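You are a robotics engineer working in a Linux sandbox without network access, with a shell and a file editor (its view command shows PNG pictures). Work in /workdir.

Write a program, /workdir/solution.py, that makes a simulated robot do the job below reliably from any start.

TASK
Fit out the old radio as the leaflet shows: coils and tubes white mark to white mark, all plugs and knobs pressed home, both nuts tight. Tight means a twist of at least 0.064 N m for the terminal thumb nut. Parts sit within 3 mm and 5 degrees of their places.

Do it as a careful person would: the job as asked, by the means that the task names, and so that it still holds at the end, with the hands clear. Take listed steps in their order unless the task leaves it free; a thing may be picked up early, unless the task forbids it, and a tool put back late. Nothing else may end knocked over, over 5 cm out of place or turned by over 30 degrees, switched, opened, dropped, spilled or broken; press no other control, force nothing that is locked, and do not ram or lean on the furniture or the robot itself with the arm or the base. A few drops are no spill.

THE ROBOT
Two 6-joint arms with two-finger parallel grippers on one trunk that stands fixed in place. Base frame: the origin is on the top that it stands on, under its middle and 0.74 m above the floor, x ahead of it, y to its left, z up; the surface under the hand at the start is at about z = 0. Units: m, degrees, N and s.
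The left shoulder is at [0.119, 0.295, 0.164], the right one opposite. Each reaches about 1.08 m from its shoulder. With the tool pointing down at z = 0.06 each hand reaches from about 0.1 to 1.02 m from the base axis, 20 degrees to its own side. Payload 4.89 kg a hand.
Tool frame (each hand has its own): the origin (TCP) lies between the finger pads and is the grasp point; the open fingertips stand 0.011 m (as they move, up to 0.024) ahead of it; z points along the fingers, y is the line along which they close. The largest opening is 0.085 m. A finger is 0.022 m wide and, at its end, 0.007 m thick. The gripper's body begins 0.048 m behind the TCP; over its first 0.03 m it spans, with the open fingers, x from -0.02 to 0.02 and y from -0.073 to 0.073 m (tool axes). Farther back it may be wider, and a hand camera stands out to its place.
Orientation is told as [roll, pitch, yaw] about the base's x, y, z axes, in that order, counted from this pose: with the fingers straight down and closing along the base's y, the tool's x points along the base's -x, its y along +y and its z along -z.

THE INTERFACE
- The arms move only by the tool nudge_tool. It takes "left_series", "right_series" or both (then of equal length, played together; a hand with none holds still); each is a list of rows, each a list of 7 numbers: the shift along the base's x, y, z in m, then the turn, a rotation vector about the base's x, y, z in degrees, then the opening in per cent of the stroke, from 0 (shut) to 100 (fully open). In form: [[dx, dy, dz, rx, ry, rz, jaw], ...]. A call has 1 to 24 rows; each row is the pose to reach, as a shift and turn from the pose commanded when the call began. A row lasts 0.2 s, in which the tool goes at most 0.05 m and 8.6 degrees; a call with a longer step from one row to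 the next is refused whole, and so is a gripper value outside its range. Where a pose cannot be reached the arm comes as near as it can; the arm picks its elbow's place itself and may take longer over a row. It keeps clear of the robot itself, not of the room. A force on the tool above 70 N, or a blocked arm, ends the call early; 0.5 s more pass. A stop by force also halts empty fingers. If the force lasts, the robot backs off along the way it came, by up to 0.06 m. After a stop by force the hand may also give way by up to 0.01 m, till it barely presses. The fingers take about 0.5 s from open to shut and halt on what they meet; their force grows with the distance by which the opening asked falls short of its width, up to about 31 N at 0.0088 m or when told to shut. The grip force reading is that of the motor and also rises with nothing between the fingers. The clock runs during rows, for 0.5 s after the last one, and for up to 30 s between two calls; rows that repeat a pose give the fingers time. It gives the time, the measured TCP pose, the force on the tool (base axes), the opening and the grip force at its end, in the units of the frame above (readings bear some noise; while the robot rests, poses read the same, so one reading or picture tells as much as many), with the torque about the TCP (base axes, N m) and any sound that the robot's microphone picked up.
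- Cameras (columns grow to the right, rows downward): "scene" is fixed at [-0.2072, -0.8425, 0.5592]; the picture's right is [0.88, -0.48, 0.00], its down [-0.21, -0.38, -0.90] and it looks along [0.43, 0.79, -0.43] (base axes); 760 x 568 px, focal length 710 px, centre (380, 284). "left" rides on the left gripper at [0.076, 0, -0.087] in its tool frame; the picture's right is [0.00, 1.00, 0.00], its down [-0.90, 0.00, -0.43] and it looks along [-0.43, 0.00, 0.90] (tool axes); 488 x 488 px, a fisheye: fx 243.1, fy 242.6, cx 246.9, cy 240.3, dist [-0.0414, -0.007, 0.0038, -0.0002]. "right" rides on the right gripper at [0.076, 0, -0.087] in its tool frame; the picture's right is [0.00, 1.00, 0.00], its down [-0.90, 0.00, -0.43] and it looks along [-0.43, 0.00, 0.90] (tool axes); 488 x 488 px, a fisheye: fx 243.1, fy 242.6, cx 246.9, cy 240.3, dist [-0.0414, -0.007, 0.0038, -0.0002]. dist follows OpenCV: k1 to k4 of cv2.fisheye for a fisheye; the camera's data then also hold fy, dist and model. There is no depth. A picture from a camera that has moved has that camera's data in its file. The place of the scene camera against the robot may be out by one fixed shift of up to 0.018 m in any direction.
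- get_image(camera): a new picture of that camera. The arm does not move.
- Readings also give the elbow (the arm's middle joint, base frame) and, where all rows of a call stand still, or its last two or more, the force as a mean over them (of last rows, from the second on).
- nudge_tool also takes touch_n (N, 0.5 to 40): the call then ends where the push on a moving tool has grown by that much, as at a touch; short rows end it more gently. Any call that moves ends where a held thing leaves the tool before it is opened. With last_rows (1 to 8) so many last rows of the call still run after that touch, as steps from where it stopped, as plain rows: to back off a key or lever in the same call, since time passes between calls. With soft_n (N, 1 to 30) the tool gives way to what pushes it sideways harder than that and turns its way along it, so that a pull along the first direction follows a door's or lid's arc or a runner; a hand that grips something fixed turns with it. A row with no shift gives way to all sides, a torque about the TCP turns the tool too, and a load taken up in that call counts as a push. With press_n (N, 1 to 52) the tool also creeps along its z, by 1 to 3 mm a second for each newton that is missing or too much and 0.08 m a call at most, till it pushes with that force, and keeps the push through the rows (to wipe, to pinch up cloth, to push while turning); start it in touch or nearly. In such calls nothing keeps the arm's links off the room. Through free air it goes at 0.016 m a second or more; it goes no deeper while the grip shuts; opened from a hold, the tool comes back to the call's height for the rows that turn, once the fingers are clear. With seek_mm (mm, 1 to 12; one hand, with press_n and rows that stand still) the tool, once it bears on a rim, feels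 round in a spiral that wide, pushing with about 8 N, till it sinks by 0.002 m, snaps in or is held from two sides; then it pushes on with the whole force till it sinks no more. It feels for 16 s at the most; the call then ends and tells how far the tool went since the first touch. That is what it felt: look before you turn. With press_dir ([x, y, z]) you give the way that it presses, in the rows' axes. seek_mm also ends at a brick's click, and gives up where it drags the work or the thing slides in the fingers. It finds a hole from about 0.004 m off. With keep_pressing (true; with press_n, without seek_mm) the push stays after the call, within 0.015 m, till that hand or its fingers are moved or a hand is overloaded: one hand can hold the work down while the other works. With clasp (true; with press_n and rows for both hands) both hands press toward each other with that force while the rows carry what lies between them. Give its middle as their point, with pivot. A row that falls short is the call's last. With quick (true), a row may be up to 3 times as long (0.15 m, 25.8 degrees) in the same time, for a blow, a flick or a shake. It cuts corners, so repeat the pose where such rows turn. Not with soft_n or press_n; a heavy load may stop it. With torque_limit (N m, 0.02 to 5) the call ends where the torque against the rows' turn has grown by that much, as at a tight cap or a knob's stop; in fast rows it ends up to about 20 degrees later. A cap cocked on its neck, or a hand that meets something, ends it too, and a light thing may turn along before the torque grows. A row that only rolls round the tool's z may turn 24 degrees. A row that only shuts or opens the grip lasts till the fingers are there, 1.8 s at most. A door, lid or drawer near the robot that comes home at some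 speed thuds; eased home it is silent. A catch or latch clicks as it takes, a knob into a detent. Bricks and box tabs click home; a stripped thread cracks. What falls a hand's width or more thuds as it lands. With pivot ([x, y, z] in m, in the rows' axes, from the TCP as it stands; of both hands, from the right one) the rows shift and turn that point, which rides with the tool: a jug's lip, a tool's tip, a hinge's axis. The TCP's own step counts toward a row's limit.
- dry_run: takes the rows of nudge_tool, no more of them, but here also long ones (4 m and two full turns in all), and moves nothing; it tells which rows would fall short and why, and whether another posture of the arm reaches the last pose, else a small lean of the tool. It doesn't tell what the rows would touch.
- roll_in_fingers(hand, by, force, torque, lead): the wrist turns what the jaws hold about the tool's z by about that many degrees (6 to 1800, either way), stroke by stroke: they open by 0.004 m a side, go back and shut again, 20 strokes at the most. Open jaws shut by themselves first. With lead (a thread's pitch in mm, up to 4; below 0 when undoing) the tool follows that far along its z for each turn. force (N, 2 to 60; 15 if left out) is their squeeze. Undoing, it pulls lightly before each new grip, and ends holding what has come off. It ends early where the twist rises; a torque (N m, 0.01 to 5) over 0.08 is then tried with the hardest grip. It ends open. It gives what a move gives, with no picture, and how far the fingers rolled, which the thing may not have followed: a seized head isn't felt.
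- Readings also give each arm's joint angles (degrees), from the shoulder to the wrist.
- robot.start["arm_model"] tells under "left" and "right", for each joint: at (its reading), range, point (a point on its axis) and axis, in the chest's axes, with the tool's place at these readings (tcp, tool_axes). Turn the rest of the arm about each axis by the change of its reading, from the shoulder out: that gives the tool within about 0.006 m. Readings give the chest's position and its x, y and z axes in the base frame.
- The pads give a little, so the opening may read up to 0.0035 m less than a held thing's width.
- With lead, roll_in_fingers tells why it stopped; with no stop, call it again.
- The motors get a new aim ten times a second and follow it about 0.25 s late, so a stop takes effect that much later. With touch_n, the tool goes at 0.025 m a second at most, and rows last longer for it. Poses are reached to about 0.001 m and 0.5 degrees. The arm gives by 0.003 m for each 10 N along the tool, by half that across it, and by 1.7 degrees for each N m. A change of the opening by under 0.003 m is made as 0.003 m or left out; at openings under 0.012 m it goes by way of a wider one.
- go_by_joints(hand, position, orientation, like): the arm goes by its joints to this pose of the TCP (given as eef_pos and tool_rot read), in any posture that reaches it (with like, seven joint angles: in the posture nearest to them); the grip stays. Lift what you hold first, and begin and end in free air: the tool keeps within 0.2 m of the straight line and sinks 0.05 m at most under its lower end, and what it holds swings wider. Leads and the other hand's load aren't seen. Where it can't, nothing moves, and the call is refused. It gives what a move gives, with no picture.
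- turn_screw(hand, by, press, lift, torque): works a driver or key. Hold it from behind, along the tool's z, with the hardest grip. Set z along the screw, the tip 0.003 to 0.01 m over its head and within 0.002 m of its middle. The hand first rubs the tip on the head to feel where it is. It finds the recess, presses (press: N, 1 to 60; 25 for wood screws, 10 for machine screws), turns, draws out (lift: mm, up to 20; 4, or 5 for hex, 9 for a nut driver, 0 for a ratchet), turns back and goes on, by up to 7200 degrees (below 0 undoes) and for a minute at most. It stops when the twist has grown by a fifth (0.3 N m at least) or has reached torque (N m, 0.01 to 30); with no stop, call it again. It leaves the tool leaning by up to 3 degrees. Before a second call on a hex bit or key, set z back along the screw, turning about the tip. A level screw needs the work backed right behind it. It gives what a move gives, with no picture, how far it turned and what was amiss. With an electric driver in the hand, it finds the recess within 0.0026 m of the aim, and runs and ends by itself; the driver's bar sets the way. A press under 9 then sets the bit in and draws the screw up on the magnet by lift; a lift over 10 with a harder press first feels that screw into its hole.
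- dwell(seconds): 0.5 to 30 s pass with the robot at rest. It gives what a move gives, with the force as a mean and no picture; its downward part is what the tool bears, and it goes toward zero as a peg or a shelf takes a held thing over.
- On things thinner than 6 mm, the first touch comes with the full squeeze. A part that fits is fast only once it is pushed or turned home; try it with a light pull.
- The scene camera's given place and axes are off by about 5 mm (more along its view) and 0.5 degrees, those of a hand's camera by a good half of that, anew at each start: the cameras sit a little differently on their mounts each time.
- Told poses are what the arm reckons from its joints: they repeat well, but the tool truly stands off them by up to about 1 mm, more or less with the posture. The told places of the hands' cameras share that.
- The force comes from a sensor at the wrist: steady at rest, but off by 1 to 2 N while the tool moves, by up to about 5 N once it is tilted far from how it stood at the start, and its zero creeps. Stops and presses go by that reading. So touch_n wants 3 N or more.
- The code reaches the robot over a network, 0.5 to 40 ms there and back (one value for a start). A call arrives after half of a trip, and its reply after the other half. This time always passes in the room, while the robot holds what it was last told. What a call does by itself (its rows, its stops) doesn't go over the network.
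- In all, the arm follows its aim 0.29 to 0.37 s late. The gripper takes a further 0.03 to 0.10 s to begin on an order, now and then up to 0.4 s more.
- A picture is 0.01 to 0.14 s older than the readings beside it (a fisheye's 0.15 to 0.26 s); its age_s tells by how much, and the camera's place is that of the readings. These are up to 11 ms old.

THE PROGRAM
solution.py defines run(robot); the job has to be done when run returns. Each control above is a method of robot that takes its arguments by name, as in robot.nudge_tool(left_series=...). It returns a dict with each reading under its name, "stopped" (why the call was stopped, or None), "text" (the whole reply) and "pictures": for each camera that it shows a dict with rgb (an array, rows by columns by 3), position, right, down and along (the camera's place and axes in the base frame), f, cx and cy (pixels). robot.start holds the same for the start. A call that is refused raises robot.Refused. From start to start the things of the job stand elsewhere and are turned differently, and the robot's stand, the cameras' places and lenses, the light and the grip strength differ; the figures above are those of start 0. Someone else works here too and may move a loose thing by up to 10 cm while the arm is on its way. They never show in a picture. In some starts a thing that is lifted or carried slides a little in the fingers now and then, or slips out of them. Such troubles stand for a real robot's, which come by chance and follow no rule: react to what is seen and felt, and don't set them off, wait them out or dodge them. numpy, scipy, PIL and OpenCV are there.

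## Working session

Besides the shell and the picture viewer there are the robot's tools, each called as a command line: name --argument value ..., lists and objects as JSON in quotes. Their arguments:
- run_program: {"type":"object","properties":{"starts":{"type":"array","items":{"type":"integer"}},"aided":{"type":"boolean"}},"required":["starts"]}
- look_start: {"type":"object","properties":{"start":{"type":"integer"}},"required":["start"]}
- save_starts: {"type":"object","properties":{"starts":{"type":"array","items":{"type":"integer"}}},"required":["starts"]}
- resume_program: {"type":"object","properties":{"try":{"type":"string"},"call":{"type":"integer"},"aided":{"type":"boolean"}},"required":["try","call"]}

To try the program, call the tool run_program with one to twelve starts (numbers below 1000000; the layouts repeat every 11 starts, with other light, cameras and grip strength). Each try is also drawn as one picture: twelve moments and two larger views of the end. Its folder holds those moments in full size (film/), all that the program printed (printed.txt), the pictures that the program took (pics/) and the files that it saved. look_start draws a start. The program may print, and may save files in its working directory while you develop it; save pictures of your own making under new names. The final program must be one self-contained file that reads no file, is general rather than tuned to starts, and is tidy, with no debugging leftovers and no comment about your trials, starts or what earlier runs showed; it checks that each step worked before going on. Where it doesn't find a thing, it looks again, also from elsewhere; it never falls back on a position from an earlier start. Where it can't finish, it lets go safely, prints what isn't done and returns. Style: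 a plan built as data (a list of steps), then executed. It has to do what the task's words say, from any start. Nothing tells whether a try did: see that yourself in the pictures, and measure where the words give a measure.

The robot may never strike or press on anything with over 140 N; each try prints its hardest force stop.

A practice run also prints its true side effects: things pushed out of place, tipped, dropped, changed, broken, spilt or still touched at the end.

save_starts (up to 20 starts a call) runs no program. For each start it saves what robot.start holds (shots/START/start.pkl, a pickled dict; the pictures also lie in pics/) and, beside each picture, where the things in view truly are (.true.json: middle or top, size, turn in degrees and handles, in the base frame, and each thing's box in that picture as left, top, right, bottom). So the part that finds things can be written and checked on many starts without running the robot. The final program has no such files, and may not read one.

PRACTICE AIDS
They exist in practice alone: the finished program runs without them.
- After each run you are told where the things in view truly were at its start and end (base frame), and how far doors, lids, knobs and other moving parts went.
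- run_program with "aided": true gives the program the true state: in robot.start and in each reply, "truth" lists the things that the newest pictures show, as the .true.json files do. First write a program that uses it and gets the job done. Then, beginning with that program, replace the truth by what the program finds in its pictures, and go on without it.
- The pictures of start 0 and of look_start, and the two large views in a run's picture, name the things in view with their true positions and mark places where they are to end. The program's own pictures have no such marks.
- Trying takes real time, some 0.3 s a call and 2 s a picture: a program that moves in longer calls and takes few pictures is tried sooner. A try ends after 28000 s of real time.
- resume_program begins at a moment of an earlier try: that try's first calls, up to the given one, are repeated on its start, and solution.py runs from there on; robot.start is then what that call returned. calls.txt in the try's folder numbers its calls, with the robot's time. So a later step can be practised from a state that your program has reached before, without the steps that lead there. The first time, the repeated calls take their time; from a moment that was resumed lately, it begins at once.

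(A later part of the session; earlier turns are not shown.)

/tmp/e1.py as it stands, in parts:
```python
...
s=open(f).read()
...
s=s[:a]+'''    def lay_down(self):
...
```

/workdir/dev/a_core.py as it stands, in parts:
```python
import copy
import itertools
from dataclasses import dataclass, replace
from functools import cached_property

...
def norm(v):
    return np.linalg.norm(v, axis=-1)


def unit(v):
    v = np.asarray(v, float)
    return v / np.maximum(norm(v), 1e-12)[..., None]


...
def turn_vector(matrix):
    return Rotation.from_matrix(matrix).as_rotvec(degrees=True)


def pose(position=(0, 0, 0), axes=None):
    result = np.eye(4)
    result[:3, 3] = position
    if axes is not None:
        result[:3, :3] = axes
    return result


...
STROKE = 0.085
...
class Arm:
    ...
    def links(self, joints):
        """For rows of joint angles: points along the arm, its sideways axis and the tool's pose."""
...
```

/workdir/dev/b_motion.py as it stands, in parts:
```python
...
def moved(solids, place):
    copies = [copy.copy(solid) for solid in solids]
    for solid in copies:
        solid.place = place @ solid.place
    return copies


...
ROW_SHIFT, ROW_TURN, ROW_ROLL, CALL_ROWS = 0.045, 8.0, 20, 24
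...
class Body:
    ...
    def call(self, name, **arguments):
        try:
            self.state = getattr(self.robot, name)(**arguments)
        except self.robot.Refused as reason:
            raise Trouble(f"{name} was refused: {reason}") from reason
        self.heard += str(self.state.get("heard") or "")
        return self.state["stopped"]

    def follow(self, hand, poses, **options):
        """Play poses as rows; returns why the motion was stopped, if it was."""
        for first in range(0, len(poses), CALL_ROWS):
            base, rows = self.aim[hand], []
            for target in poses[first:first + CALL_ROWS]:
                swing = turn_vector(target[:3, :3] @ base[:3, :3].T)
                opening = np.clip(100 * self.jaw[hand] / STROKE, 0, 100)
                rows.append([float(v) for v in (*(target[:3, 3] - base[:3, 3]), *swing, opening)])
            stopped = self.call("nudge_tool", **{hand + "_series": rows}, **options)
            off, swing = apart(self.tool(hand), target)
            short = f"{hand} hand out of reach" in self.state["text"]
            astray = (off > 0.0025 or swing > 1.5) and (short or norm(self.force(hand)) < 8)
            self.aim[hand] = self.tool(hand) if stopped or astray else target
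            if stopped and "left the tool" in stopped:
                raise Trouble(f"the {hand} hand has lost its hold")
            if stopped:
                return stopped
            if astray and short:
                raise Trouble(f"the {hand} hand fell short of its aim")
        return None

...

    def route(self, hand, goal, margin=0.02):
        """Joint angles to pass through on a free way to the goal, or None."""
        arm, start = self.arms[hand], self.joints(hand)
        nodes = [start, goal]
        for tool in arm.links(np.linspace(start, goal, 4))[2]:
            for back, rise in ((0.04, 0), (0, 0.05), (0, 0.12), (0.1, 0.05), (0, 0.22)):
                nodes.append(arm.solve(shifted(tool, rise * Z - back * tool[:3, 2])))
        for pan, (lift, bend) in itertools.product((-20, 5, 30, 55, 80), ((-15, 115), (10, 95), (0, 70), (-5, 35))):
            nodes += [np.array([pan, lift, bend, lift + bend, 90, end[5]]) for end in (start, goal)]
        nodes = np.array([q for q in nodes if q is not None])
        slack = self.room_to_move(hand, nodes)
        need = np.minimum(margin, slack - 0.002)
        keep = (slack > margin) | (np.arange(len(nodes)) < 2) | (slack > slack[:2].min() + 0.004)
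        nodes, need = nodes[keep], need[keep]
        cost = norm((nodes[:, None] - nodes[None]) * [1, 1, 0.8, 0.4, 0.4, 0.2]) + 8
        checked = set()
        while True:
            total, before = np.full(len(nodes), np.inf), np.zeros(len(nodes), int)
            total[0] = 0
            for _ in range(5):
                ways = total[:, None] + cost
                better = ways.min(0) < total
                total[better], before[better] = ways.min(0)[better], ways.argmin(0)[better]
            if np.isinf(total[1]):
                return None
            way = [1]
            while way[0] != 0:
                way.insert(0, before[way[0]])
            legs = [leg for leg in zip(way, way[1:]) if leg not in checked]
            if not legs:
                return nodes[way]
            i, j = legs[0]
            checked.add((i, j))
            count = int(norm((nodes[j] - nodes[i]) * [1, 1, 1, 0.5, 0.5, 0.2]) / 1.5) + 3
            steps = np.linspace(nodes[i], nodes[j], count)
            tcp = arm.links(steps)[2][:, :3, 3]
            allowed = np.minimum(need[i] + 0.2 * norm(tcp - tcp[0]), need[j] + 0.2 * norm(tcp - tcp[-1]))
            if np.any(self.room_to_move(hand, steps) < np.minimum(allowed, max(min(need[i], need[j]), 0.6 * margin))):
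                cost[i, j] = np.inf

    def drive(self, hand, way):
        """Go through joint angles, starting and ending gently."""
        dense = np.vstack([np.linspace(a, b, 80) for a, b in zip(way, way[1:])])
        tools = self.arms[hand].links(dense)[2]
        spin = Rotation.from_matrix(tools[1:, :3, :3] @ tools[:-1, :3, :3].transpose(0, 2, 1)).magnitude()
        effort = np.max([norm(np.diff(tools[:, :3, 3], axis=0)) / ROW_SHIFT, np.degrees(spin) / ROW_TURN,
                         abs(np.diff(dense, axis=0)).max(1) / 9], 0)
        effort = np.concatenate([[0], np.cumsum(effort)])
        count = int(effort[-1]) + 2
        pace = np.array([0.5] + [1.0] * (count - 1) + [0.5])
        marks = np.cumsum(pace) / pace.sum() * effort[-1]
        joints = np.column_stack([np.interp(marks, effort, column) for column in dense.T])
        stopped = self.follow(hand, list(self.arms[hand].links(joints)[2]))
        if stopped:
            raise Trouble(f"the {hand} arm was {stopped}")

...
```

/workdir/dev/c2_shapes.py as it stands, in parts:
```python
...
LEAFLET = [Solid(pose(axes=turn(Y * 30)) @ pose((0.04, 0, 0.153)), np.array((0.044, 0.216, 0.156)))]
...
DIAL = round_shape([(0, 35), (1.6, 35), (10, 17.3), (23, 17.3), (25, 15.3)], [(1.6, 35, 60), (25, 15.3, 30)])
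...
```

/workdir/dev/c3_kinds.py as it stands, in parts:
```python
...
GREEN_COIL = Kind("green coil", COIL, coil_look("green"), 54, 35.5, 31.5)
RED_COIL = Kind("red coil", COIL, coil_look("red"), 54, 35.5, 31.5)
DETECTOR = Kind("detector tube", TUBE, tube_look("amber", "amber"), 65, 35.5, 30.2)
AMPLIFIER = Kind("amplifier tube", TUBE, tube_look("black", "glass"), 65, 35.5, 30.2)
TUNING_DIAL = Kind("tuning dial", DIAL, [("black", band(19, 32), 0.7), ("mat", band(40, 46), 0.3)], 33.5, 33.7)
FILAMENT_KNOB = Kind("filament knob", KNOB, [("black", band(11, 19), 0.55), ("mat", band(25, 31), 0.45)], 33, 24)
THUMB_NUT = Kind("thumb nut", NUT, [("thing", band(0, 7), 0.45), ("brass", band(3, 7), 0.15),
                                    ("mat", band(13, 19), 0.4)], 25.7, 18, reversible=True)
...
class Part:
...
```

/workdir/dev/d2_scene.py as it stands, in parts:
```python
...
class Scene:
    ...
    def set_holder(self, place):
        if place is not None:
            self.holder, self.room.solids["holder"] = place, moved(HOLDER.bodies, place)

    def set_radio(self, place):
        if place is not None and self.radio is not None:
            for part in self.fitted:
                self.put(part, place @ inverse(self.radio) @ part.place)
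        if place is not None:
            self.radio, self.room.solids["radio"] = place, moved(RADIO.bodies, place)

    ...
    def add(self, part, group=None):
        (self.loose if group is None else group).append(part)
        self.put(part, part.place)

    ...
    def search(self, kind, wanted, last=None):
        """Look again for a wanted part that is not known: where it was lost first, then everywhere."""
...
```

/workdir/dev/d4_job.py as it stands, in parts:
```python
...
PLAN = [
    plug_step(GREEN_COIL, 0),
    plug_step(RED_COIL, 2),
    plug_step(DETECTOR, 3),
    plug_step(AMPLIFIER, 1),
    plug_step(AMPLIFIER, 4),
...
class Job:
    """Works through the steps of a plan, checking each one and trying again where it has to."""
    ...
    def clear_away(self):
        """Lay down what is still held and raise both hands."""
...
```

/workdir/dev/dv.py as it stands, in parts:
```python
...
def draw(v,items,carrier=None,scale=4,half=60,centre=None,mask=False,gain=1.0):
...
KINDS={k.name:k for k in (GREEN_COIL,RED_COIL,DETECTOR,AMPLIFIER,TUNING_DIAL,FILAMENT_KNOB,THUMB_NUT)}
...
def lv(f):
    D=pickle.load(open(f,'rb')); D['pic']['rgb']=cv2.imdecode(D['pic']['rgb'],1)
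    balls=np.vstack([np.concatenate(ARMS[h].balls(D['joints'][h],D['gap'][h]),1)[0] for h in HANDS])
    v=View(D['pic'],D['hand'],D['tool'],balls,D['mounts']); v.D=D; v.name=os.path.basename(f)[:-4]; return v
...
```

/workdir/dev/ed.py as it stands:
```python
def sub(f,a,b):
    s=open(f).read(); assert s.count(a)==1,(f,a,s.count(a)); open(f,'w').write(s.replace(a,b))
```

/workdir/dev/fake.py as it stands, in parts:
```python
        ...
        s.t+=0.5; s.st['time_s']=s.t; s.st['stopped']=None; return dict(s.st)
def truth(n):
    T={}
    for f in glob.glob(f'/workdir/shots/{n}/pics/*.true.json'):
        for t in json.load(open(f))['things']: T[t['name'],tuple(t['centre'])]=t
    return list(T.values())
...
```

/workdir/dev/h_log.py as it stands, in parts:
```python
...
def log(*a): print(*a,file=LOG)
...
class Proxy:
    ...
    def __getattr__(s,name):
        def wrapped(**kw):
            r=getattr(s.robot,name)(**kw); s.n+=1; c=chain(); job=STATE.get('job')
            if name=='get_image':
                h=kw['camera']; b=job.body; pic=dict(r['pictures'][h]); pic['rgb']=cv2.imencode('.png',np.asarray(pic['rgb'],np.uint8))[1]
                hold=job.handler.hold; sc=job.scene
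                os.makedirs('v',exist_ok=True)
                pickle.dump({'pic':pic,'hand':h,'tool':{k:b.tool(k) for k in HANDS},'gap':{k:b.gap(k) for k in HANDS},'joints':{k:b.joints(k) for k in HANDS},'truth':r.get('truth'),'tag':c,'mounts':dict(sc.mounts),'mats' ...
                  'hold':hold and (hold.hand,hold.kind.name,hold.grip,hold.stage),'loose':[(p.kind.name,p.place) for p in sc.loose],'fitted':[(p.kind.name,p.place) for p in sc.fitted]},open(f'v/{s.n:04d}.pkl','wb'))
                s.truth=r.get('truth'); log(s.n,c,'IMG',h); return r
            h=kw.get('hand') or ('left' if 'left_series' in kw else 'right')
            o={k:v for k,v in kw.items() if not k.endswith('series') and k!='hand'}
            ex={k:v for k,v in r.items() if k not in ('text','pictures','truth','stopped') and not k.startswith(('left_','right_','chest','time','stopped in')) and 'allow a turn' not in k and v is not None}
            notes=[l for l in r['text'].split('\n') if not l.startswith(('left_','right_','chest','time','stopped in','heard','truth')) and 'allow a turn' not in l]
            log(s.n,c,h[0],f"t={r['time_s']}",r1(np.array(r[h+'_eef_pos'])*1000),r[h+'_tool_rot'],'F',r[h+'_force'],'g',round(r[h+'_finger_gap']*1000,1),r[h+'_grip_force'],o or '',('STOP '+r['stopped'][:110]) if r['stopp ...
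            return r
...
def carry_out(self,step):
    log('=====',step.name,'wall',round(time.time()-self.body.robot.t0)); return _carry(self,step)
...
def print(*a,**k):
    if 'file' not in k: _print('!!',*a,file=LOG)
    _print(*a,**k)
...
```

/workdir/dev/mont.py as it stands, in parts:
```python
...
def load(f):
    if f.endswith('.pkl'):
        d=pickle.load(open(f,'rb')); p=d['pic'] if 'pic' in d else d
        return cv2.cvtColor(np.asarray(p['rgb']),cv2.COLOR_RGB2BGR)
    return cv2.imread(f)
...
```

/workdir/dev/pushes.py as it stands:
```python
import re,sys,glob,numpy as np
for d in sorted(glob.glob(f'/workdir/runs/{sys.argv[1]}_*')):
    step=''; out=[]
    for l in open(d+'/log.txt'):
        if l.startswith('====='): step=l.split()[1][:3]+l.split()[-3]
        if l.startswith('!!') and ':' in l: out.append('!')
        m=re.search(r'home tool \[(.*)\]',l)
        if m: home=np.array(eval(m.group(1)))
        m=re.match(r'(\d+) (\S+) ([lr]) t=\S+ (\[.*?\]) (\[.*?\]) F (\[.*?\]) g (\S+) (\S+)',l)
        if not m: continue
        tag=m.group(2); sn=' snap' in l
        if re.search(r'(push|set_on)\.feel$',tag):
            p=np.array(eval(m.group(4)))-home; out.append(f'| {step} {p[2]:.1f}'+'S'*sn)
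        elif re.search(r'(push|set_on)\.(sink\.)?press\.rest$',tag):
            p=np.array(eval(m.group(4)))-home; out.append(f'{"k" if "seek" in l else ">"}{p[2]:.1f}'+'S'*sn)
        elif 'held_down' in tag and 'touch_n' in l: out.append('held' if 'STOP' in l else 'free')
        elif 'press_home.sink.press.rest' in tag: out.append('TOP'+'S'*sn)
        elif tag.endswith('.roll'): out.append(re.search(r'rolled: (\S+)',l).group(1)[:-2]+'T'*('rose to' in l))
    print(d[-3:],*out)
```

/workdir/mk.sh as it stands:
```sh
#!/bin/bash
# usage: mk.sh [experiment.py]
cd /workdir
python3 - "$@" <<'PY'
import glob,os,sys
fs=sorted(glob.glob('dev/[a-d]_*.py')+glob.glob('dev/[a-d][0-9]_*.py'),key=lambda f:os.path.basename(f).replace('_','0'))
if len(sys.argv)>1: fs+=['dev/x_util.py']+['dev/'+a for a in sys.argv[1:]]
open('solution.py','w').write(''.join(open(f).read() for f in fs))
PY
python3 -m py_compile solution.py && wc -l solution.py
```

```bash
cd /workdir/dev; cat ed.py; cat > p_reh.py <<'EOF'
from ed import sub
sub('a_core.py','import itertools\n','import itertools\nimport re\n')
sub('b_motion.py','''    def follow(self, hand, poses, **options):
        """Play poses as rows; returns why the motion was stopped, if it was."""
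        for first in range(0, len(poses), CALL_ROWS):
            base, rows = self.aim[hand], []
            for target in poses[first:first + CALL_ROWS]:
                swing = turn_vector(target[:3, :3] @ base[:3, :3].T)
                opening = np.clip(100 * self.jaw[hand] / STROKE, 0, 100)
                rows.append([float(v) for v in (*(target[:3, 3] - base[:3, 3]), *swing, opening)])
            stopped = self.call("nudge_tool", **{hand + "_series": rows}, **options)
''','''    def rows(self, hand, poses):
        base, opening = self.aim[hand], np.clip(100 * self.jaw[hand] / STROKE, 0, 100)
        return np.array([(*(p[:3, 3] - base[:3, 3]), *turn_vector(p[:3, :3] @ base[:3, :3].T), opening) for p in poses])

    def follow(self, hand, poses, **options):
        """Play poses as rows; returns why the motion was stopped, if it was."""
        for first in range(0, len(poses), CALL_ROWS):
            some = poses[first:first + CALL_ROWS]
            stopped = self.call("nudge_tool", **{hand + "_series": self.rows(hand, some).tolist()}, **options)
            target = some[-1]
''')
sub('b_motion.py','''    def route(self, hand, goal, margin=0.02):
''','''    def pace(self, hand, way, most=np.inf):
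        """Poses for rows through joint angles that start and end gently, and on which leg each lies."""
        dense = np.vstack([np.linspace(a, b, 80) for a, b in zip(way, way[1:])])
        tools = self.arms[hand].links(dense)[2]
        spin = Rotation.from_matrix(tools[1:, :3, :3] @ tools[:-1, :3, :3].transpose(0, 2, 1)).magnitude()
        effort = np.max([norm(np.diff(tools[:, :3, 3], axis=0)) / ROW_SHIFT, np.degrees(spin) / ROW_TURN,
                         abs(np.diff(dense, axis=0)).max(1) / 9], 0)
        effort = np.concatenate([[0], np.cumsum(effort)])
        steps = np.array([0.5] + [1.0] * int(min(effort[-1] + 1, most - 2)) + [0.5])
        marks = np.cumsum(steps) / steps.sum() * effort[-1]
        joints = np.column_stack([np.interp(marks, effort, column) for column in dense.T])
        return list(self.arms[hand].links(joints)[2]), np.searchsorted(effort[80::80], marks)

    def rehearse(self, hand, way):
        """Ask the robot on which leg of a way it would meet itself; None if on none."""
        poses, legs = self.pace(hand, way, CALL_ROWS)
        rows = self.rows(hand, poses)
        for before, swing in zip(rows[:, 3:6], rows[1:, 3:6]):
            if norm(swing - before) > 180:
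                swing -= 360 * unit(swing)
        try:
            answer = self.robot.dry_run(**{hand + "_series": rows.tolist()})["text"]
        except self.robot.Refused:
            return None
        short = re.search(r"row (\\d+): the arm would meet", answer)
        return legs[int(short[1]) - 1] if short else None

    def route(self, hand, goal, margin=0.02):
''')
sub('b_motion.py','''        checked = set()
        while True:
''','''        checked, rehearsals = set(), 0
        while rehearsals < 12:
''')
sub('b_motion.py','''            if not legs:
                return nodes[way]
''','''            if not legs:
                leg, rehearsals = self.rehearse(hand, nodes[way]), rehearsals + 1
                if leg is None:
                    return nodes[way]
                cost[way[leg], way[leg + 1]] = np.inf
                continue
''')
sub('b_motion.py','''        """Go through joint angles, starting and ending gently."""
        dense = np.vstack([np.linspace(a, b, 80) for a, b in zip(way, way[1:])])
        tools = self.arms[hand].links(dense)[2]
        spin = Rotation.from_matrix(tools[1:, :3, :3] @ tools[:-1, :3, :3].transpose(0, 2, 1)).magnitude()
        effort = np.max([norm(np.diff(tools[:, :3, 3], axis=0)) / ROW_SHIFT, np.degrees(spin) / ROW_TURN,
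                         abs(np.diff(dense, axis=0)).max(1) / 9], 0)
        effort = np.concatenate([[0], np.cumsum(effort)])
        count = int(effort[-1]) + 2
        pace = np.array([0.5] + [1.0] * (count - 1) + [0.5])
        marks = np.cumsum(pace) / pace.sum() * effort[-1]
        joints = np.column_stack([np.interp(marks, effort, column) for column in dense.T])
        stopped = self.follow(hand, list(self.arms[hand].links(joints)[2]))
''','''        stopped = self.follow(hand, self.pace(hand, way)[0])
''')
EOF
python3 p_reh.py; cat e11.py; cat x_util.py
```

```text
def sub(f,a,b):
    s=open(f).read(); assert s.count(a)==1,(f,a,s.count(a)); open(f,'w').write(s.replace(a,b))

def run0(robot):
    robot.start={**pickle.load(open('/workdir/shots/0/start.pkl','rb')),**robot.start}
    job=Job(robot,PLAN[1:2]); b,sc,H=job.body,job.scene,job.handler
    job.to_do=list(PLAN[1:]); sc.survey(job.wanted())
    sc.add(Part(GREEN_COIL,sc.radio@PLAN[0].seat),sc.fitted)
    job.carry_out(PLAN[1]); job.clear_away()

import pickle, time
def truth_room(robot):
    room=Room(); things={}
    for t in robot.start['truth']:
        things.setdefault(t['name'],[])
        if not any(u['centre']==t['centre'] for u in things[t['name']]): things[t['name']].append(t)
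    for n,ts in things.items():
        for i,t in enumerate(ts):
            c=np.array(t['centre']); R=turn(Z*t['yaw']); s=np.array(t['size'])
            if n=='leaflet':
                T=pose((c[0],c[1],0),R)@pose((0,-0.0965,0),turn(X*60))
                room.solids[n]=[Solid(T@pose((0,0.153,-0.04)),(0.21,0.153,0.04))]
            elif t['tilt']>45:
                room.solids[f'{n}{i}']=[Solid(pose(c,R@turn(X*90)),s/2,True)]
            else: room.solids[f'{n}{i}']=[Solid(pose(c,R),s/2)]
    return room,things
def snap(b,h,name,**extra):
    b.rest(h,1)
    r=b.robot.get_image(camera=h)
    pickle.dump({'pic':r['pictures'][h],'hand':h,'tool':{k:b.tool(k) for k in HANDS},'gap':{k:b.gap(k) for k in HANDS},'truth':r.get('truth'),**extra},open(f'{name}.pkl','wb'))
    return r
def viewing(target,dist,az,tilt,roll=0):
    """tool pose whose camera looks at target; az: where the camera stands, tilt from vertical"""
    back=turn(Z*az)@turn(Y*tilt)@Z
    cam=frame(np.asarray(target)+back*dist,-back,turn(Z*az)@-Y)
    cam=spun(cam,roll)@pose(axes=turn(X*-10))
    return cam@inverse(CAMERA_MOUNT)
def show(b,h,tag=''):
    s=b.state; d,a=apart(b.aim[h],b.tool(h))
    print(tag,h,'t',s['time_s'],'pos',s[h+'_eef_pos'],'rot',s[h+'_tool_rot'],'F',s[h+'_force'],'T',s[h+'_wrist_torque'],'gap',s[h+'_finger_gap'],s[h+'_grip_force'],'err',((b.tool(h)-b.aim[h])[:3,3]*1000).round(1),round(a,2),(s['stopped'] or '')[:50],flush=True)
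def look(b,h,mounts,name=None,**extra):
    r=b.robot.get_image(camera=h); pic=r['pictures'][h]
    tools={k:b.tool(k) for k in HANDS}
    if name: pickle.dump({'pic':pic,'hand':h,'tool':tools,'gap':{k:b.gap(k) for k in HANDS},'joints':{k:b.joints(k) for k in HANDS},'truth':r.get('truth'),**extra},open(f'{name}.pkl','wb'))
    balls=np.vstack([np.concatenate(b.arms[k].balls(b.joints(k),b.gap(k)),1)[0] for k in HANDS])
    v=View(pic,h,tools,balls,mounts); v.truth=r.get('truth'); return v
def extra(b):
    print('   ',{k:v for k,v in b.state.items() if k not in ('text','pictures','truth') and not k.startswith(('left_','right_','chest','time')) and 'allow a turn' not in k and v is not None},flush=True)
class Resumed:
    def __init__(s,robot):
        s.robot=robot; s.Refused=robot.Refused
        s.start={**pickle.load(open('/workdir/shots/0/start.pkl','rb')),**robot.start}
    def __getattr__(s,n): return getattr(s.robot,n)
def mm(b,h,tag,ref=(0,0,0)):
    s=b.state; print(tag,np.round((np.array(s[h+'_eef_pos']))*1000-ref,1),s[h+'_tool_rot'],'F',s[h+'_force'],'T',s[h+'_wrist_torque'],'g',round(s[h+'_finger_gap']*1000,1),s.get('heard') or '',(s['stopped'] or '')[27:90],flush=True)
```

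```bash
cd /workdir/dev; python3 - <<'EOF'
from ed import sub
sub('h_log.py',"""            if name=='get_image':""","""            if name=='dry_run':
                if 'every row' not in r['text']: log(s.n,c,'DRY',r['text'][:200])
                return r
            if name=='get_image':""")
sub('fake.py',"def truth(n):","    def dry_run(s,**kw): return {'text':'every row is in reach'}\ndef truth(n):")
EOF
cat > e12.py <<'EOF'

def run0(robot):
    robot.start={**pickle.load(open('/workdir/shots/0/start.pkl','rb')),**robot.start}
    job=Job(robot,PLAN[8:]); b,sc,H=job.body,job.scene,job.handler
    D=pickle.load(open('/workdir/runs/020_start62/v/0465.pkl','rb'))
    sc.set_radio(D['radio']); sc.mounts.update(D['mounts']); sc.mats=D['mats']; sc.set_holder(D['holder'])
    sc.room.solids['leaflet']=moved(LEAFLET,pose((0.53,-0.04,0))); sc.room.back_wall=0.74
    K={k.name:k for k in (GREEN_COIL,RED_COIL,DETECTOR,AMPLIFIER,TUNING_DIAL,FILAMENT_KNOB,THUMB_NUT)}
    for n,p in D['loose']: sc.add(Part(K[n],p))
    for n,p in D['fitted']: sc.add(Part(K[n],p),sc.fitted)
    sc.surveyed=True
    for step in PLAN[8:10]:
        print(job.carry_out(step))
    job.clear_away()
EOF
cd ..; ./mk.sh h_log.py e12.py
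```

```text
2464 solution.py
```

resume_program --try "020_start62" --call 461

```text
start 62: the program ran to its end; ended at 866 s after 62 calls; force stops 0; side effects: none; picture: runs/021_start62/film.png
truly, at the start (base frame, m): breadboard radio middle [0.215, -0.075, 0.033], turned -100.0 degrees; green radio coil middle [0.536, 0.332, 0.017], turned 79.0 degrees; red radio coil middle [0.114, 0.19, 0.017], turned 55.0 degrees; detector tube middle [0.431, -0.005, 0.017], turned 154.0 degrees; amplifier tube middle [0.178, 0.35, 0.017], turned -37.0 degrees; amplifier tube middle [0.406, 0.11, 0.017], turned -123.0 degrees; amplifier tube middle [0.294, 0.366, 0.02], turned 37.0 degrees; tuning dial middle [0.197, -0.325, 0.013], turned 179.0 degrees; tuning dial middle [0.441, -0.242, 0.013], turned -48.0 degrees; filament knob middle [0.436, -0.116, 0.013], turned -96.0 degrees; terminal thumb nut middle [0.363, -0.338, 0.006], turned 149.0 degrees; terminal thumb nut middle [0.356, -0.463, 0.006], turned 60.0 degrees; leaflet middle [0.622, -0.04, 0.133], turned -90.0 degrees; tube holder middle [0.333, 0.255, 0.01], turned -90.0 degrees
truly, at the end (base frame, m): breadboard radio middle [0.214, -0.075, 0.033], turned -100.0 degrees; green radio coil middle [0.29, 0.054, 0.068], turned -100.0 degrees; red radio coil middle [0.271, -0.056, 0.068], turned -100.0 degrees; detector tube middle [0.261, -0.111, 0.081], turned -100.0 degrees; amplifier tube middle [0.242, -0.222, 0.081], turned -100.0 degrees; amplifier tube middle [0.28, -0.001, 0.081], turned -100.0 degrees; amplifier tube middle [0.252, -0.166, 0.081], turned -100.0 degrees; tuning dial middle [0.18, -0.026, 0.066], turned -176.0 degrees; tuning dial middle [0.195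, 0.058, 0.066], turned -42.0 degrees; filament knob middle [0.162, -0.106, 0.054], turned -88.0 degrees; terminal thumb nut middle [0.15, -0.165, 0.043], turned 35.0 degrees; terminal thumb nut middle [0.356, -0.463, 0.006], turned 60.0 degrees; leaflet middle [0.622, -0.04, 0.133], turned -90.0 degrees; tube holder middle [0.333, 0.255, 0.01], turned -90.0 degrees
True
True
wall 405 sim 865.8 calls 62
```

```bash
cd /workdir; grep -v "   fit" runs/021_start62/log.txt | cut -c1-280 | head -14; grep -c DRY runs/021_start62/log.txt; python3 dev/pushes.py 020 | cut -c1-220 | head -140
```

```text
===== filament knob on shaft 3 wall 0
   grasp filament knob right direct at [436.0, -116.2, 12.5] tilt 0 w 24.0 spare 0.016
1 fetch.pick.approach.approach.travel.route.rehearse DRY right hand would fall short: row 1, 2, 3, 4, 5, 6, 7, 8, 9, 10, 11 (row 1: the arm would meet the robot's body; short by 0.022 m and 1.0 degrees; another posture of the arm reaches the last pose)
2 fetch.pick.approach.approach.travel.route.rehearse DRY right hand would fall short: row 1, 2, 3, 4, 5, 6, 7, 8, 9, 10, 11 (row 1: the arm would meet the robot's body; short by 0.021 m and 3.0 degrees; another posture of the arm reaches the last pose)
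3 fetch.pick.approach.approach.travel.route.rehearse DRY right hand would fall short: row 1, 2, 3, 4, 5, 6, 7, 8, 9, 10, 11, 12, 13, 14, 15, 16, 17, 18, 19, 20, 21, 22, 23, 24 (row 1: the arm would meet the robot's body; short by 0.015 m and 0.0 degrees; an
4 fetch.pick.approach.approach.travel.route.rehearse DRY right hand would fall short: row 1, 2, 3, 4, 5, 6, 7, 8, 9, 10, 11, 12, 13, 14, 15, 16, 17, 18, 19, 20, 21, 22, 23, 24 (row 1: the arm would meet the robot's body; short by 0.014 m and 0.0 degrees; an
5 fetch.pick.approach.approach.travel.route.rehearse DRY right hand would fall short: row 1, 2, 3, 4, 5 (row 1: the arm would meet the robot's body; short by 0.022 m and 3.0 degrees; another posture of the arm reaches the last pose)
6 fetch.pick.approach.approach.travel.route.rehearse DRY right hand would fall short: row 1, 2, 3, 4, 5, 6 (row 1: the arm would meet the robot's body; short by 0.017 m and 2.0 degrees; another posture of the arm reaches the last pose)
8 fetch.pick.approach.approach.travel.drive r t=630.9 [441.8, -80.5, 148.1] [0.0, 0.1, 134.4] F [0.5, 0.0, 0.4] g 40.3 0.2    
9 fetch.pick.approach.approach.travel.drive r t=631.9 [435.6, -116.3, 97.5] [-0.5, -0.1, 134.9] F [0.4, -0.2, 0.4] g 40.3 0.0    
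10 fetch.pick.approach.approach.look.rest r t=632.7 [435.5, -116.1, 97.7] [-0.4, -0.1, 134.9] F [0.0, -0.2, 0.6] g 40.3 0.1    
11 fetch.pick.approach.approach.look IMG right
12 fetch.pick.settle.glide r t=633.5 [435.4, -116.3, 85.4] [-0.4, -0.1, 134.9] F [0.3, -0.4, 0.5] g 40.3 0.1    
13 fetch.pick.settle.glide r t=634.3 [436.5, -116.1, 82.7] [0.3, -0.1, 134.9] F [0.0, -0.1, 0.2] g 40.3 0.0    
6
t59 | gre1 8.2 >0.1S | red3 10.4 >-0.5S | det4 8.1 >0.4S ! | amp2 8.9 >0.7S | amp5 11.1 >0.7S | amp6 10.9 >0.4S | tun1 9.6 k0.9 >-3.5S | tun2 9.9 k0.8 >-4.9S | fil3 1.9 >-3.8S | thu1 4.8 720 720 710T 0T | thu2 5.0 720 72
t60 | gre1 11.9 >0.3S | red3 11.8 >-0.1S ! | det4 11.2 >-1.0S | amp2 8.8 >1.3S | amp5 12.5 >1.3S ! | amp6 12.2 >1.5S | tun1 9.3 k0.6 >-1.0S | tun2 1.2 >-5.0S | fil3 1.2 >-2.9S | thu1 5.0 720 720 657T 1T | thu2 4.7 720 72
t61 | gre1 11.5 >0.4S | red3 11.9 >0.2S | det4 7.5 >-0.5S | amp2 14.4 >2.5S | amp5 15.9 >15.2 k14.0 >13.4 ! | amp5 15.4 >15.0 k6.1 >0.9S | amp6 13.5 >2.2S | tun1 9.8 k0.7 >-0.3S | tun2 1.6 >0.1S | fil3 1.3 >0.1S | thu1 5
t62 | gre1 12.1 >0.3S | red3 11.7 >-0.3S | det4 12.7 >-0.5S | amp2 10.2 >0.8S | amp5 11.9 >9.9 >4.6 >-0.1S | amp6 11.7 >0.3S | tun1 0.6 >-0.2S | tun2 1.1 >-5.2S ! ! | fil3 11.2 k1.4 >-3.6S ! ! ! ! ! ! ! ! ! ! ! !
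t63 | gre1 10.8 >1.4S ! ! free | red3 9.5 >-0.6S | det4 11.4 >-0.1S | amp2 8.3 >0.4S ! | amp5 14.1 >13.9 k5.4 >0.6S | amp6 12.0 >0.5S | tun1 9.6 k0.8 >-3.9S ! ! | tun2 1.2 >-5.0S | fil3 9.9 k1.3 >-3.5S | thu1 4.8 720 720
t64 | gre1 14.9 >14.3 k6.7 >1.2S | red3 11.5 >0.6S | det4 20.5 >20.4 k12.8 >7.3S held TOP | amp2 13.6 >2.2S ! ! | amp5 13.8 >2.4S | amp6 12.9 >1.8S | tun1 1.5 >-0.2S | tun2 1.1 >-0.2S | fil3 1.1 >-0.3S | thu1 4.5 720 720
t65 | gre1 12.6 >0.9S | red3 11.9 >0.3S | det4 12.4 >0.8S | amp2 9.1 >1.3S | amp5 12.1 >0.7S | amp6 12.7 >1.3S | tun1 1.3 >0.1S | tun2 1.2 >-3.9S | fil3 9.9 k0.9 >-3.5S | thu1 8.0 >4.9 720 720 691T 1T | thu2 5.1 720 720 
t66 | gre1 8.7 >0.1S | red3 10.5 >0.5S | det4 10.7 >0.8S | amp2 10.8 >1.6S | amp5 8.7 >1.2S | amp6 8.5 >0.4S | tun1 0.8 >-3.1S | tun2 0.8 >-2.3S | fil3 0.9 >-0.5S | thu1 4.3 720 720 720 1T 0T | thu2 4.7 720 720 691T 1T
t67 | gre1 10.6 >0.6S | red3 10.9 >0.7S | det4 12.1 >0.8S | amp2 11.6 >1.6S | amp5 12.8 >1.9S | amp6 9.9 >1.6S | tun1 10.1 k1.2 >-3.6S ! | tun2 1.2 >-0.2S | fil3 10.3 k1.6 >-0.4S | thu1 4.9 720 720 662T 1T | thu2 5.5 720
t68 | gre1 9.1 >0.5S | red3 11.9 >0.1S | det4 10.4 >0.0S | amp2 11.0 >1.0S | amp5 10.5 >1.2S | amp6 11.6 >0.3S | tun1 0.9 >-3.3S ! | tun2 1.2 >-0.3S | fil3 10.1 k0.7 >-0.4S | thu1 4.6 720 720 681T 0T | thu2 5.0 720 720 7
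t69 | gre1 8.6 >0.3S | red3 10.0 >0.5S | det4 11.9 >0.7S | amp2 8.9 >1.2S | amp5 11.0 >1.4S | amp6 12.6 >1.1S | tun1 9.4 k0.3 >-4.0S | tun2 0.7 >-5.2S | fil3 10.1 k0.8 >-0.5S | thu1 4.4 720 720 710T 1T | thu2 4.6 720 720
```

```bash
cd /workdir; for s in 60 63 64 68; do echo "#### $s"; grep -n -B9 "^!! .*\(missed\|did not get\|does not lie\)" runs/020_start$s/log.txt | cut -c1-250; done
```

```text
#### 60
515-369 fetch.pick.approach.approach.travel.drive l t=550.0 [369.9, 93.0, 90.2] [-30.4, 2.5, -165.9] F [0.0, 1.8, -0.2] g 39.2 0.1    
516-370 fetch.pick.approach.approach.look.rest l t=550.9 [369.7, 93.0, 90.2] [-30.3, 2.5, -165.8] F [-0.3, 1.9, 0.1] g 39.2 0.1    
517-371 fetch.pick.approach.approach.look IMG left
518-   fit fetch.pick.approach.approach.confirm.fit_resting sup 0.65 d [0.1, -1.3, 0.7] [-1.8, 0.0, -0.0] cam 
519-372 fetch.pick.settle.glide l t=551.9 [368.2, 97.3, 79.5] [-30.3, 2.5, -168.0] F [0.0, 2.0, -0.2] g 39.2 0.1    
520-373 fetch.pick.settle.glide l t=552.8 [368.5, 99.1, 76.2] [-30.3, 2.5, -168.0] F [-0.3, 2.2, 0.0] g 39.2 0.0    
521-374 fetch.pick.settle.glide l t=553.7 [368.6, 101.9, 72.7] [-30.3, 2.5, -168.0] F [0.0, 2.5, -0.6] g 39.2 0.1    
522-375 fetch.pick.feel l t=556.1 [366.0, 117.6, 45.3] [-30.1, 2.4, -168.0] F [0.0, 2.4, 0.9] g 39.2 0.1 {'touch_n': 6} STOP stopped in row 9 (left hand): the force on the tool changed by as much as was asked; the commanded pose now li  
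523-376 fetch.pick.glide l t=557.4 [369.1, 91.2, 89.6] [-30.3, 2.5, -168.0] F [-0.2, 2.4, -0.4] g 39.2 0.1    
524:!! amplifier tube in socket 6: the fingers did not get it
#### 63
208-   fit hand_over.locate.refit sup 0.43 d [-1.4, 1.1, -5.7] [-0.3, 2.4, -0.0] cam 
209-   fit hand_over.locate.refit sup 0.35 d [0.8, -0.9, 1.7] [0.3, 1.0, 0.0] cam 
210-   fit hand_over.locate.refit sup 0.42 d [-2.6, 0.5, 0.6] [-0.0, 6.0, 0.0] cam 
211-   fit hand_over.locate.refit sup 0.32 d [1.4, -0.5, 2.7] [-0.4, -2.3, 0.0] cam 
212-125 hand_over.glide r t=177.5 [328.7, -86.1, 270.2] [-0.9, -50.6, 89.5] F [-1.2, 0.3, 1.1] g 57.6 0.0    
213-126 hand_over.feel r t=180.6 [329.4, -39.5, 232.1] [-0.9, -50.6, 89.5] F [-1.7, 1.2, 1.0] g 57.6 0.0 {'touch_n': 7}   
214-127 hand_over.shut.grip.rest r t=182.5 [329.9, -40.1, 233.6] [-1.0, -50.7, 89.6] F [-1.6, -0.7, 6.2] g 0.0 27.2    
215-128 hand_over.shut.grip.rest r t=184.2 [329.4, -39.9, 231.3] [-1.1, -50.7, 89.7] F [-1.3, 0.4, 0.8] g 57.9 0.1    
216-129 hand_over.glide r t=185.9 [328.2, -109.1, 288.6] [-1.2, -50.8, 89.6] F [-2.0, 0.5, 0.4] g 57.9 0.1    
217:!! red coil in socket 3: the other hand missed it
--
502-   fit hand_over.locate.refit sup 0.20 d [-5.4, 0.6, -8.6] [0.1, 1.3, -0.0] cam 
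503-   fit hand_over.locate.refit sup 0.37 d [2.7, -0.6, 6.5] [-0.3, 12.5, 0.0] cam 
504-   fit hand_over.locate.refit sup 0.19 d [7.0, 0.6, 6.3] [-0.0, -1.5, -0.0] cam 
505-   fit hand_over.locate.refit sup 0.37 d [-0.7, -0.4, 6.6] [0.2, 2.4, 0.0] cam 
506-344 hand_over.glide r t=481.9 [330.3, -89.6, 282.5] [0.6, -47.5, 89.5] F [-2.3, 0.9, 1.2] g 57.6 0.2    
507-345 hand_over.feel r t=485.1 [330.5, -46.1, 241.4] [0.5, -47.5, 89.6] F [-2.1, 0.5, 1.4] g 57.6 0.0 {'touch_n': 7}   
508-346 hand_over.shut.grip.rest r t=486.8 [330.6, -45.4, 242.7] [0.4, -47.6, 89.6] F [-1.8, 0.7, 5.0] g 0.0 30.0    
509-347 hand_over.shut.grip.rest r t=489.4 [330.4, -45.4, 243.2] [0.6, -47.5, 89.5] F [-1.3, 0.9, 0.9] g 57.6 0.0    
510-348 hand_over.glide r t=491.1 [330.4, -112.3, 302.8] [0.5, -47.5, 89.5] F [-1.2, 1.0, 0.3] g 57.6 0.1    
511:!! amplifier tube in socket 5: the other hand missed it
#### 64
453-   fit hand_over.locate.refit sup 0.31 d [-0.8, 0.5, -5.2] [0.6, -0.6, -0.0] cam 
454-   fit hand_over.locate.refit sup 0.23 d [2.4, 0.6, 0.9] [-0.4, -4.1, -0.0] cam 
455-   fit hand_over.locate.refit sup 0.32 d [-4.1, 0.7, -4.2] [-0.6, 2.4, -0.0] cam 
456-   fit hand_over.locate.refit sup 0.24 d [2.6, 0.8, 1.0] [-0.5, -4.5, 0.0] cam 
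457-331 hand_over.glide r t=470.3 [331.0, -95.9, 286.4] [-0.2, -48.8, 89.9] F [1.3, -1.2, -1.1] g 57.6 0.0    
458-332 hand_over.feel r t=473.5 [331.5, -51.1, 247.1] [-0.2, -48.8, 89.8] F [1.2, -1.4, -1.2] g 57.6 0.0 {'touch_n': 7}   
459-333 hand_over.shut.grip.rest r t=475.1 [331.6, -51.1, 247.1] [-0.2, -48.8, 89.8] F [1.2, -1.3, -1.1] g 0.0 36.0    
460-334 hand_over.shut.grip.rest r t=476.7 [331.5, -51.1, 247.1] [-0.2, -48.8, 89.8] F [0.8, -1.2, -1.0] g 58.0 0.1    
461-335 hand_over.glide r t=478.4 [331.1, -118.7, 306.5] [-0.3, -48.9, 89.9] F [1.1, -0.9, -1.7] g 58.0 0.1    
462:!! amplifier tube in socket 5: the other hand missed it
--
492-   fit hand_over.locate.refit sup 0.24 d [2.0, -0.4, -3.7] [-0.1, 1.8, 0.0] cam 
493-   fit hand_over.locate.refit sup 0.58 d [-2.4, -0.5, 2.7] [0.3, 9.7, 0.0] cam 
494-   fit hand_over.locate.refit sup 0.27 d [3.8, 0.6, -0.4] [-0.9, -1.2, -0.0] cam 
495-   fit hand_over.locate.refit sup 0.26 d [-1.2, -0.4, -3.1] [0.1, -0.3, -0.0] cam 
496-   fit hand_over.locate.refit sup 0.32 d [-2.0, -0.2, -4.8] [-0.1, -3.7, -0.0] cam 
497-   fit hand_over.locate.refit sup 0.29 d [-4.0, -0.4, -1.9] [-0.2, 9.2, 0.0] cam 
498-   fit hand_over.locate.refit sup 0.23 d [0.3, -0.5, -0.8] [-0.2, -0.5, 0.0] cam 
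499-   fit hand_over.locate.refit sup 0.24 d [1.9, -0.1, 3.0] [0.5, 5.4, 0.0] cam 
500-   fit hand_over.locate.refit sup 0.27 d [0.0, -0.5, -1.0] [0.3, -4.9, 0.0] cam 
501:!! amplifier tube in socket 5: it does not lie in the fingers as it should
#### 68
587-440 fetch.pick.approach.approach.look IMG left
588-   fit fetch.pick.approach.approach.confirm.fit_resting sup 0.48 d [0.7, -0.2, -0.0] [0.0, 0.0, 0.0] cam 
589-441 fetch.pick.settle.glide l t=594.1 [52.6, -223.0, 86.3] [0.1, 0.0, 120.3] F [0.0, -0.3, 0.1] g 49.9 0.1    
590-442 fetch.pick.settle.glide l t=594.9 [52.6, -223.4, 82.1] [0.1, 0.1, 119.8] F [-0.1, 0.0, 0.3] g 49.9 0.1    
591-443 fetch.pick.settle.glide l t=595.8 [52.6, -223.3, 78.4] [0.1, 0.0, 119.8] F [-0.1, -1.1, 0.5] g 49.9 0.1    
592-444 fetch.pick.feel l t=598.3 [52.8, -223.4, 33.1] [-0.2, -0.3, 119.8] F [-0.2, -0.3, 0.4] g 49.9 0.1 {'touch_n': 6}   
593-445 fetch.pick.shut.grip.rest l t=599.9 [52.8, -223.4, 33.2] [-0.2, -0.3, 119.8] F [-0.2, -0.5, 0.5] g 0.0 20.0    
594-446 fetch.pick.shut.grip.rest l t=601.6 [52.8, -223.4, 33.2] [-0.2, -0.3, 119.8] F [-0.2, -0.3, 0.6] g 49.6 0.1    
595-447 fetch.pick.glide l t=603.1 [51.7, -223.6, 98.2] [-0.2, -0.3, 119.8] F [0.2, -0.3, -0.1] g 49.6 0.1    
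596:!! tuning dial on shaft 2: the fingers did not get it
```

```bash
cd /workdir; grep -n -A16 "hold left red coil hand over" runs/020_start63/log.txt | cut -c1-200 | head -24; echo; grep -n "hand_over.look IMG" runs/020_start63/log.txt runs/020_start64/log.txt | cut -c1-90 | tr '\n' ';'; cd dev; cat mont.py; cat > s14.py <<'EOF'
from dv import *
ims=[]
for run,ids in (('020_start63',[122,124,341,343]),('020_start64',[328,330])):
  for i in ids:
    try: v=lv(f'/workdir/runs/{run}/v/{i:04d}.pkl')
    except Exception as e: print(e); continue
    h,k,g,st=v.D['hold']; ims.append(draw(v,[(KINDS[k].shape,g)],h,scale=2,half=110))
v=lv('/workdir/runs/020_start68/v/0440.pkl'); p=[p for k,p in v.D['loose'] if k=='tuning dial']; ims.append(draw(v,[(DIAL,p[0])],scale=2,half=110))
ims.append(ims[0]*0)
cv2.imwrite('/tmp/o.png',np.vstack([np.hstack(ims[:4]),np.hstack(ims[4:8])]))
EOF
python3 s14.py
```

```text
190:   hold left red coil hand over [8.5, 0.0, 14.2] axis [-0.94, -0.0, -0.342] x 0.0
191-117 fetch.pick.glide l t=164.4 [180.9, 264.7, 88.6] [0.3, 17.7, -70.9] F [-0.9, -0.3, -0.4] g 31.2 36.2    
192-118 hand_over.travel.make_way.drive r t=166.8 [175.8, -74.0, 388.1] [-0.5, 0.3, -23.7] F [-1.3, -0.7, 0.1] g 44.5 0.1    
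193-119 hand_over.travel.drive l t=169.6 [329.5, -1.7, 216.6] [0.1, -25.4, -90.1] F [-0.5, 0.5, -0.6] g 31.2 36.6    
194-120 hand_over.travel.drive r t=174.3 [329.9, -103.0, 300.9] [-0.5, -44.5, 89.7] F [-2.3, 0.5, 0.7] g 57.6 0.1    
195-121 hand_over.look.rest l t=175.2 [329.8, -1.4, 216.7] [0.0, -25.5, -90.1] F [-0.7, 0.3, -1.1] g 31.2 36.5    
196-122 hand_over.look IMG left
197-123 hand_over.look.rest r t=176.2 [329.7, -103.0, 300.8] [-0.4, -44.5, 89.5] F [-2.3, 0.4, 0.8] g 57.6 0.1    
198-124 hand_over.look IMG right
199-   fit hand_over.locate.refit sup 0.36 d [1.4, -0.3, -3.3] [-0.4, -6.3, 0.0] cam 
200-   fit hand_over.locate.refit sup 0.38 d [9.7, -0.2, -5.9] [-0.1, -3.7, 0.0] cam 
201-   fit hand_over.locate.refit sup 0.31 d [-3.1, -0.3, 3.2] [0.3, 2.2, 0.0] cam 
202-   fit hand_over.locate.refit sup 0.31 d [6.5, -0.1, -3.1] [-0.9, -7.6, -0.0] cam 
203-   fit hand_over.locate.refit sup 0.28 d [-4.9, -0.3, -1.4] [-0.0, 2.4, -0.0] cam 
204-   fit hand_over.locate.refit sup 0.34 d [2.8, -0.8, -2.8] [-0.1, -1.2, -0.0] cam 
205-   fit hand_over.locate.refit sup 0.32 d [-1.4, -1.0, -0.1] [0.4, 13.7, -0.0] cam 
206-   fit hand_over.locate.refit sup 0.31 d [2.1, 0.0, -2.3] [0.8, -6.5, 0.0] cam 
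--
265:   hold left red coil hand over [7.2, 0.0, 4.6] axis [-0.764, 0.0, 0.645] x -180.0
266-156 fetch.pick.held_down l t=229.7 [411.6, 76.7, 72.4] [0.3, 49.2, 97.6] F [-0.8, 0.4, -0.3] g 31.7 37.0 {'touch_n': 15}   
267-157 fetch.pick.glide l t=231.2 [405.3, 125.9, 106.8] [0.3, 49.3, 97.6] F [-0.5, -0.1, -0.5] g 31.7 36.6    
268-158 hand_over.travel.drive l t=236.8 [338.5, 8.3, 201.9] [-27.9, -68.2, -59.3] F [-1.0, -0.5, -0.8] g 31.7 36.8    
269-159 hand_over.travel.drive l t=237.9 [330.5, 2.3, 207.7] [0.5, -72.3, -90.6] F [-1.1, 0.2, -0.4] g 31.7 37.1    
270-160 hand_over.travel.drive r t=240.6 [330.0, -124.1, 275.0] [0.0, -57.6, 89.4] F [-1.9, 0.6, 0.5] g 57.9 0.0    

runs/020_start63/log.txt:123:62 hand_over.look IMG left;runs/020_start63/log.txt:125:64 hand_over.look IMG right;runs/020_start63/log.txt:196:122 hand_over.look IMG left;runs/020_start63/log.txt:198:124 hand_over.look IMG right;runs/020_start63/log.txt:272:162 hand_over.look IMG left;runs/020_start63/log.txt:274:164 hand_over.look IMG right;runs/020_start63/log.txt:344:221 hand_over.look IMG left;runs/020_start63/log.txt:346:223 hand_over.look IMG right;runs/020_start63/log.txt:417:281 hand_over.look IMG left;runs/020_start63/log.txt:419:283 hand_over.look IMG right;runs/020_start63/log.txt:490:341 hand_over.look IMG left;runs/020_start63/log.txt:492:343 hand_over.look IMG right;runs/020_start63/log.txt:533:367 hand_over.look IMG left;runs/020_start63/log.txt:535:369 hand_over.look IMG right;runs/020_start63/log.txt:608:429 hand_over.look IMG left;runs/020_start63/log.txt:610:431 hand_over.look IMG right;runs/020_start64/log.txt:122:61 hand_over.look IMG left;runs/020_start64/log.txt:124:63 hand_over.look IMG right;runs/020_start64/log.txt:202:128 hand_over.look IMG left;runs/020_start64/log.txt:204:130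 hand_over.look IMG right;runs/020_start64/log.txt:278:191 hand_over.look IMG left;runs/020_start64/log.txt:280:193 hand_over.look IMG right;runs/020_start64/log.txt:367:267 hand_over.look IMG left;runs/020_start64/log.txt:369:269 hand_over.look IMG right;runs/020_start64/log.txt:441:328 hand_over.look IMG left;runs/020_start64/log.txt:443:330 hand_over.look IMG right;runs/020_start64/log.txt:485:355 hand_over.look IMG left;runs/020_start64/log.txt:487:357 hand_over.look IMG right;runs/020_start64/log.txt:523:376 hand_over.look IMG left;runs/020_start64/log.txt:525:378 hand_over.look IMG right;runs/020_start64/log.txt:597:437 hand_over.look IMG left;runs/020_start64/log.txt:599:439 hand_over.look IMG right;import sys,pickle,cv2,numpy as np
def load(f):
    if f.endswith('.pkl'):
        d=pickle.load(open(f,'rb')); p=d['pic'] if 'pic' in d else d
        return cv2.cvtColor(np.asarray(p['rgb']),cv2.COLOR_RGB2BGR)
    return cv2.imread(f)
def mont(ims,cols,out,scale=1):
    ims=[cv2.resize(i,None,fx=scale,fy=scale,interpolation=cv2.INTER_CUBIC) if scale!=1 else i for i in ims]
    h=max(i.shape[0] for i in ims); w=max(i.shape[1] for i in ims)
    ims=[cv2.copyMakeBorder(i,0,h-i.shape[0],0,w-i.shape[1],cv2.BORDER_CONSTANT) for i in ims]
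    while len(ims)%cols: ims.append(np.zeros_like(ims[0]))
    cv2.imwrite(out,np.vstack([np.hstack(ims[i:i+cols]) for i in range(0,len(ims),cols)]))
if __name__=='__main__':
    out,cols,scale=sys.argv[1],int(sys.argv[2]),float(sys.argv[3])
    mont([load(f) for f in sys.argv[4:]],cols,out,scale)
```

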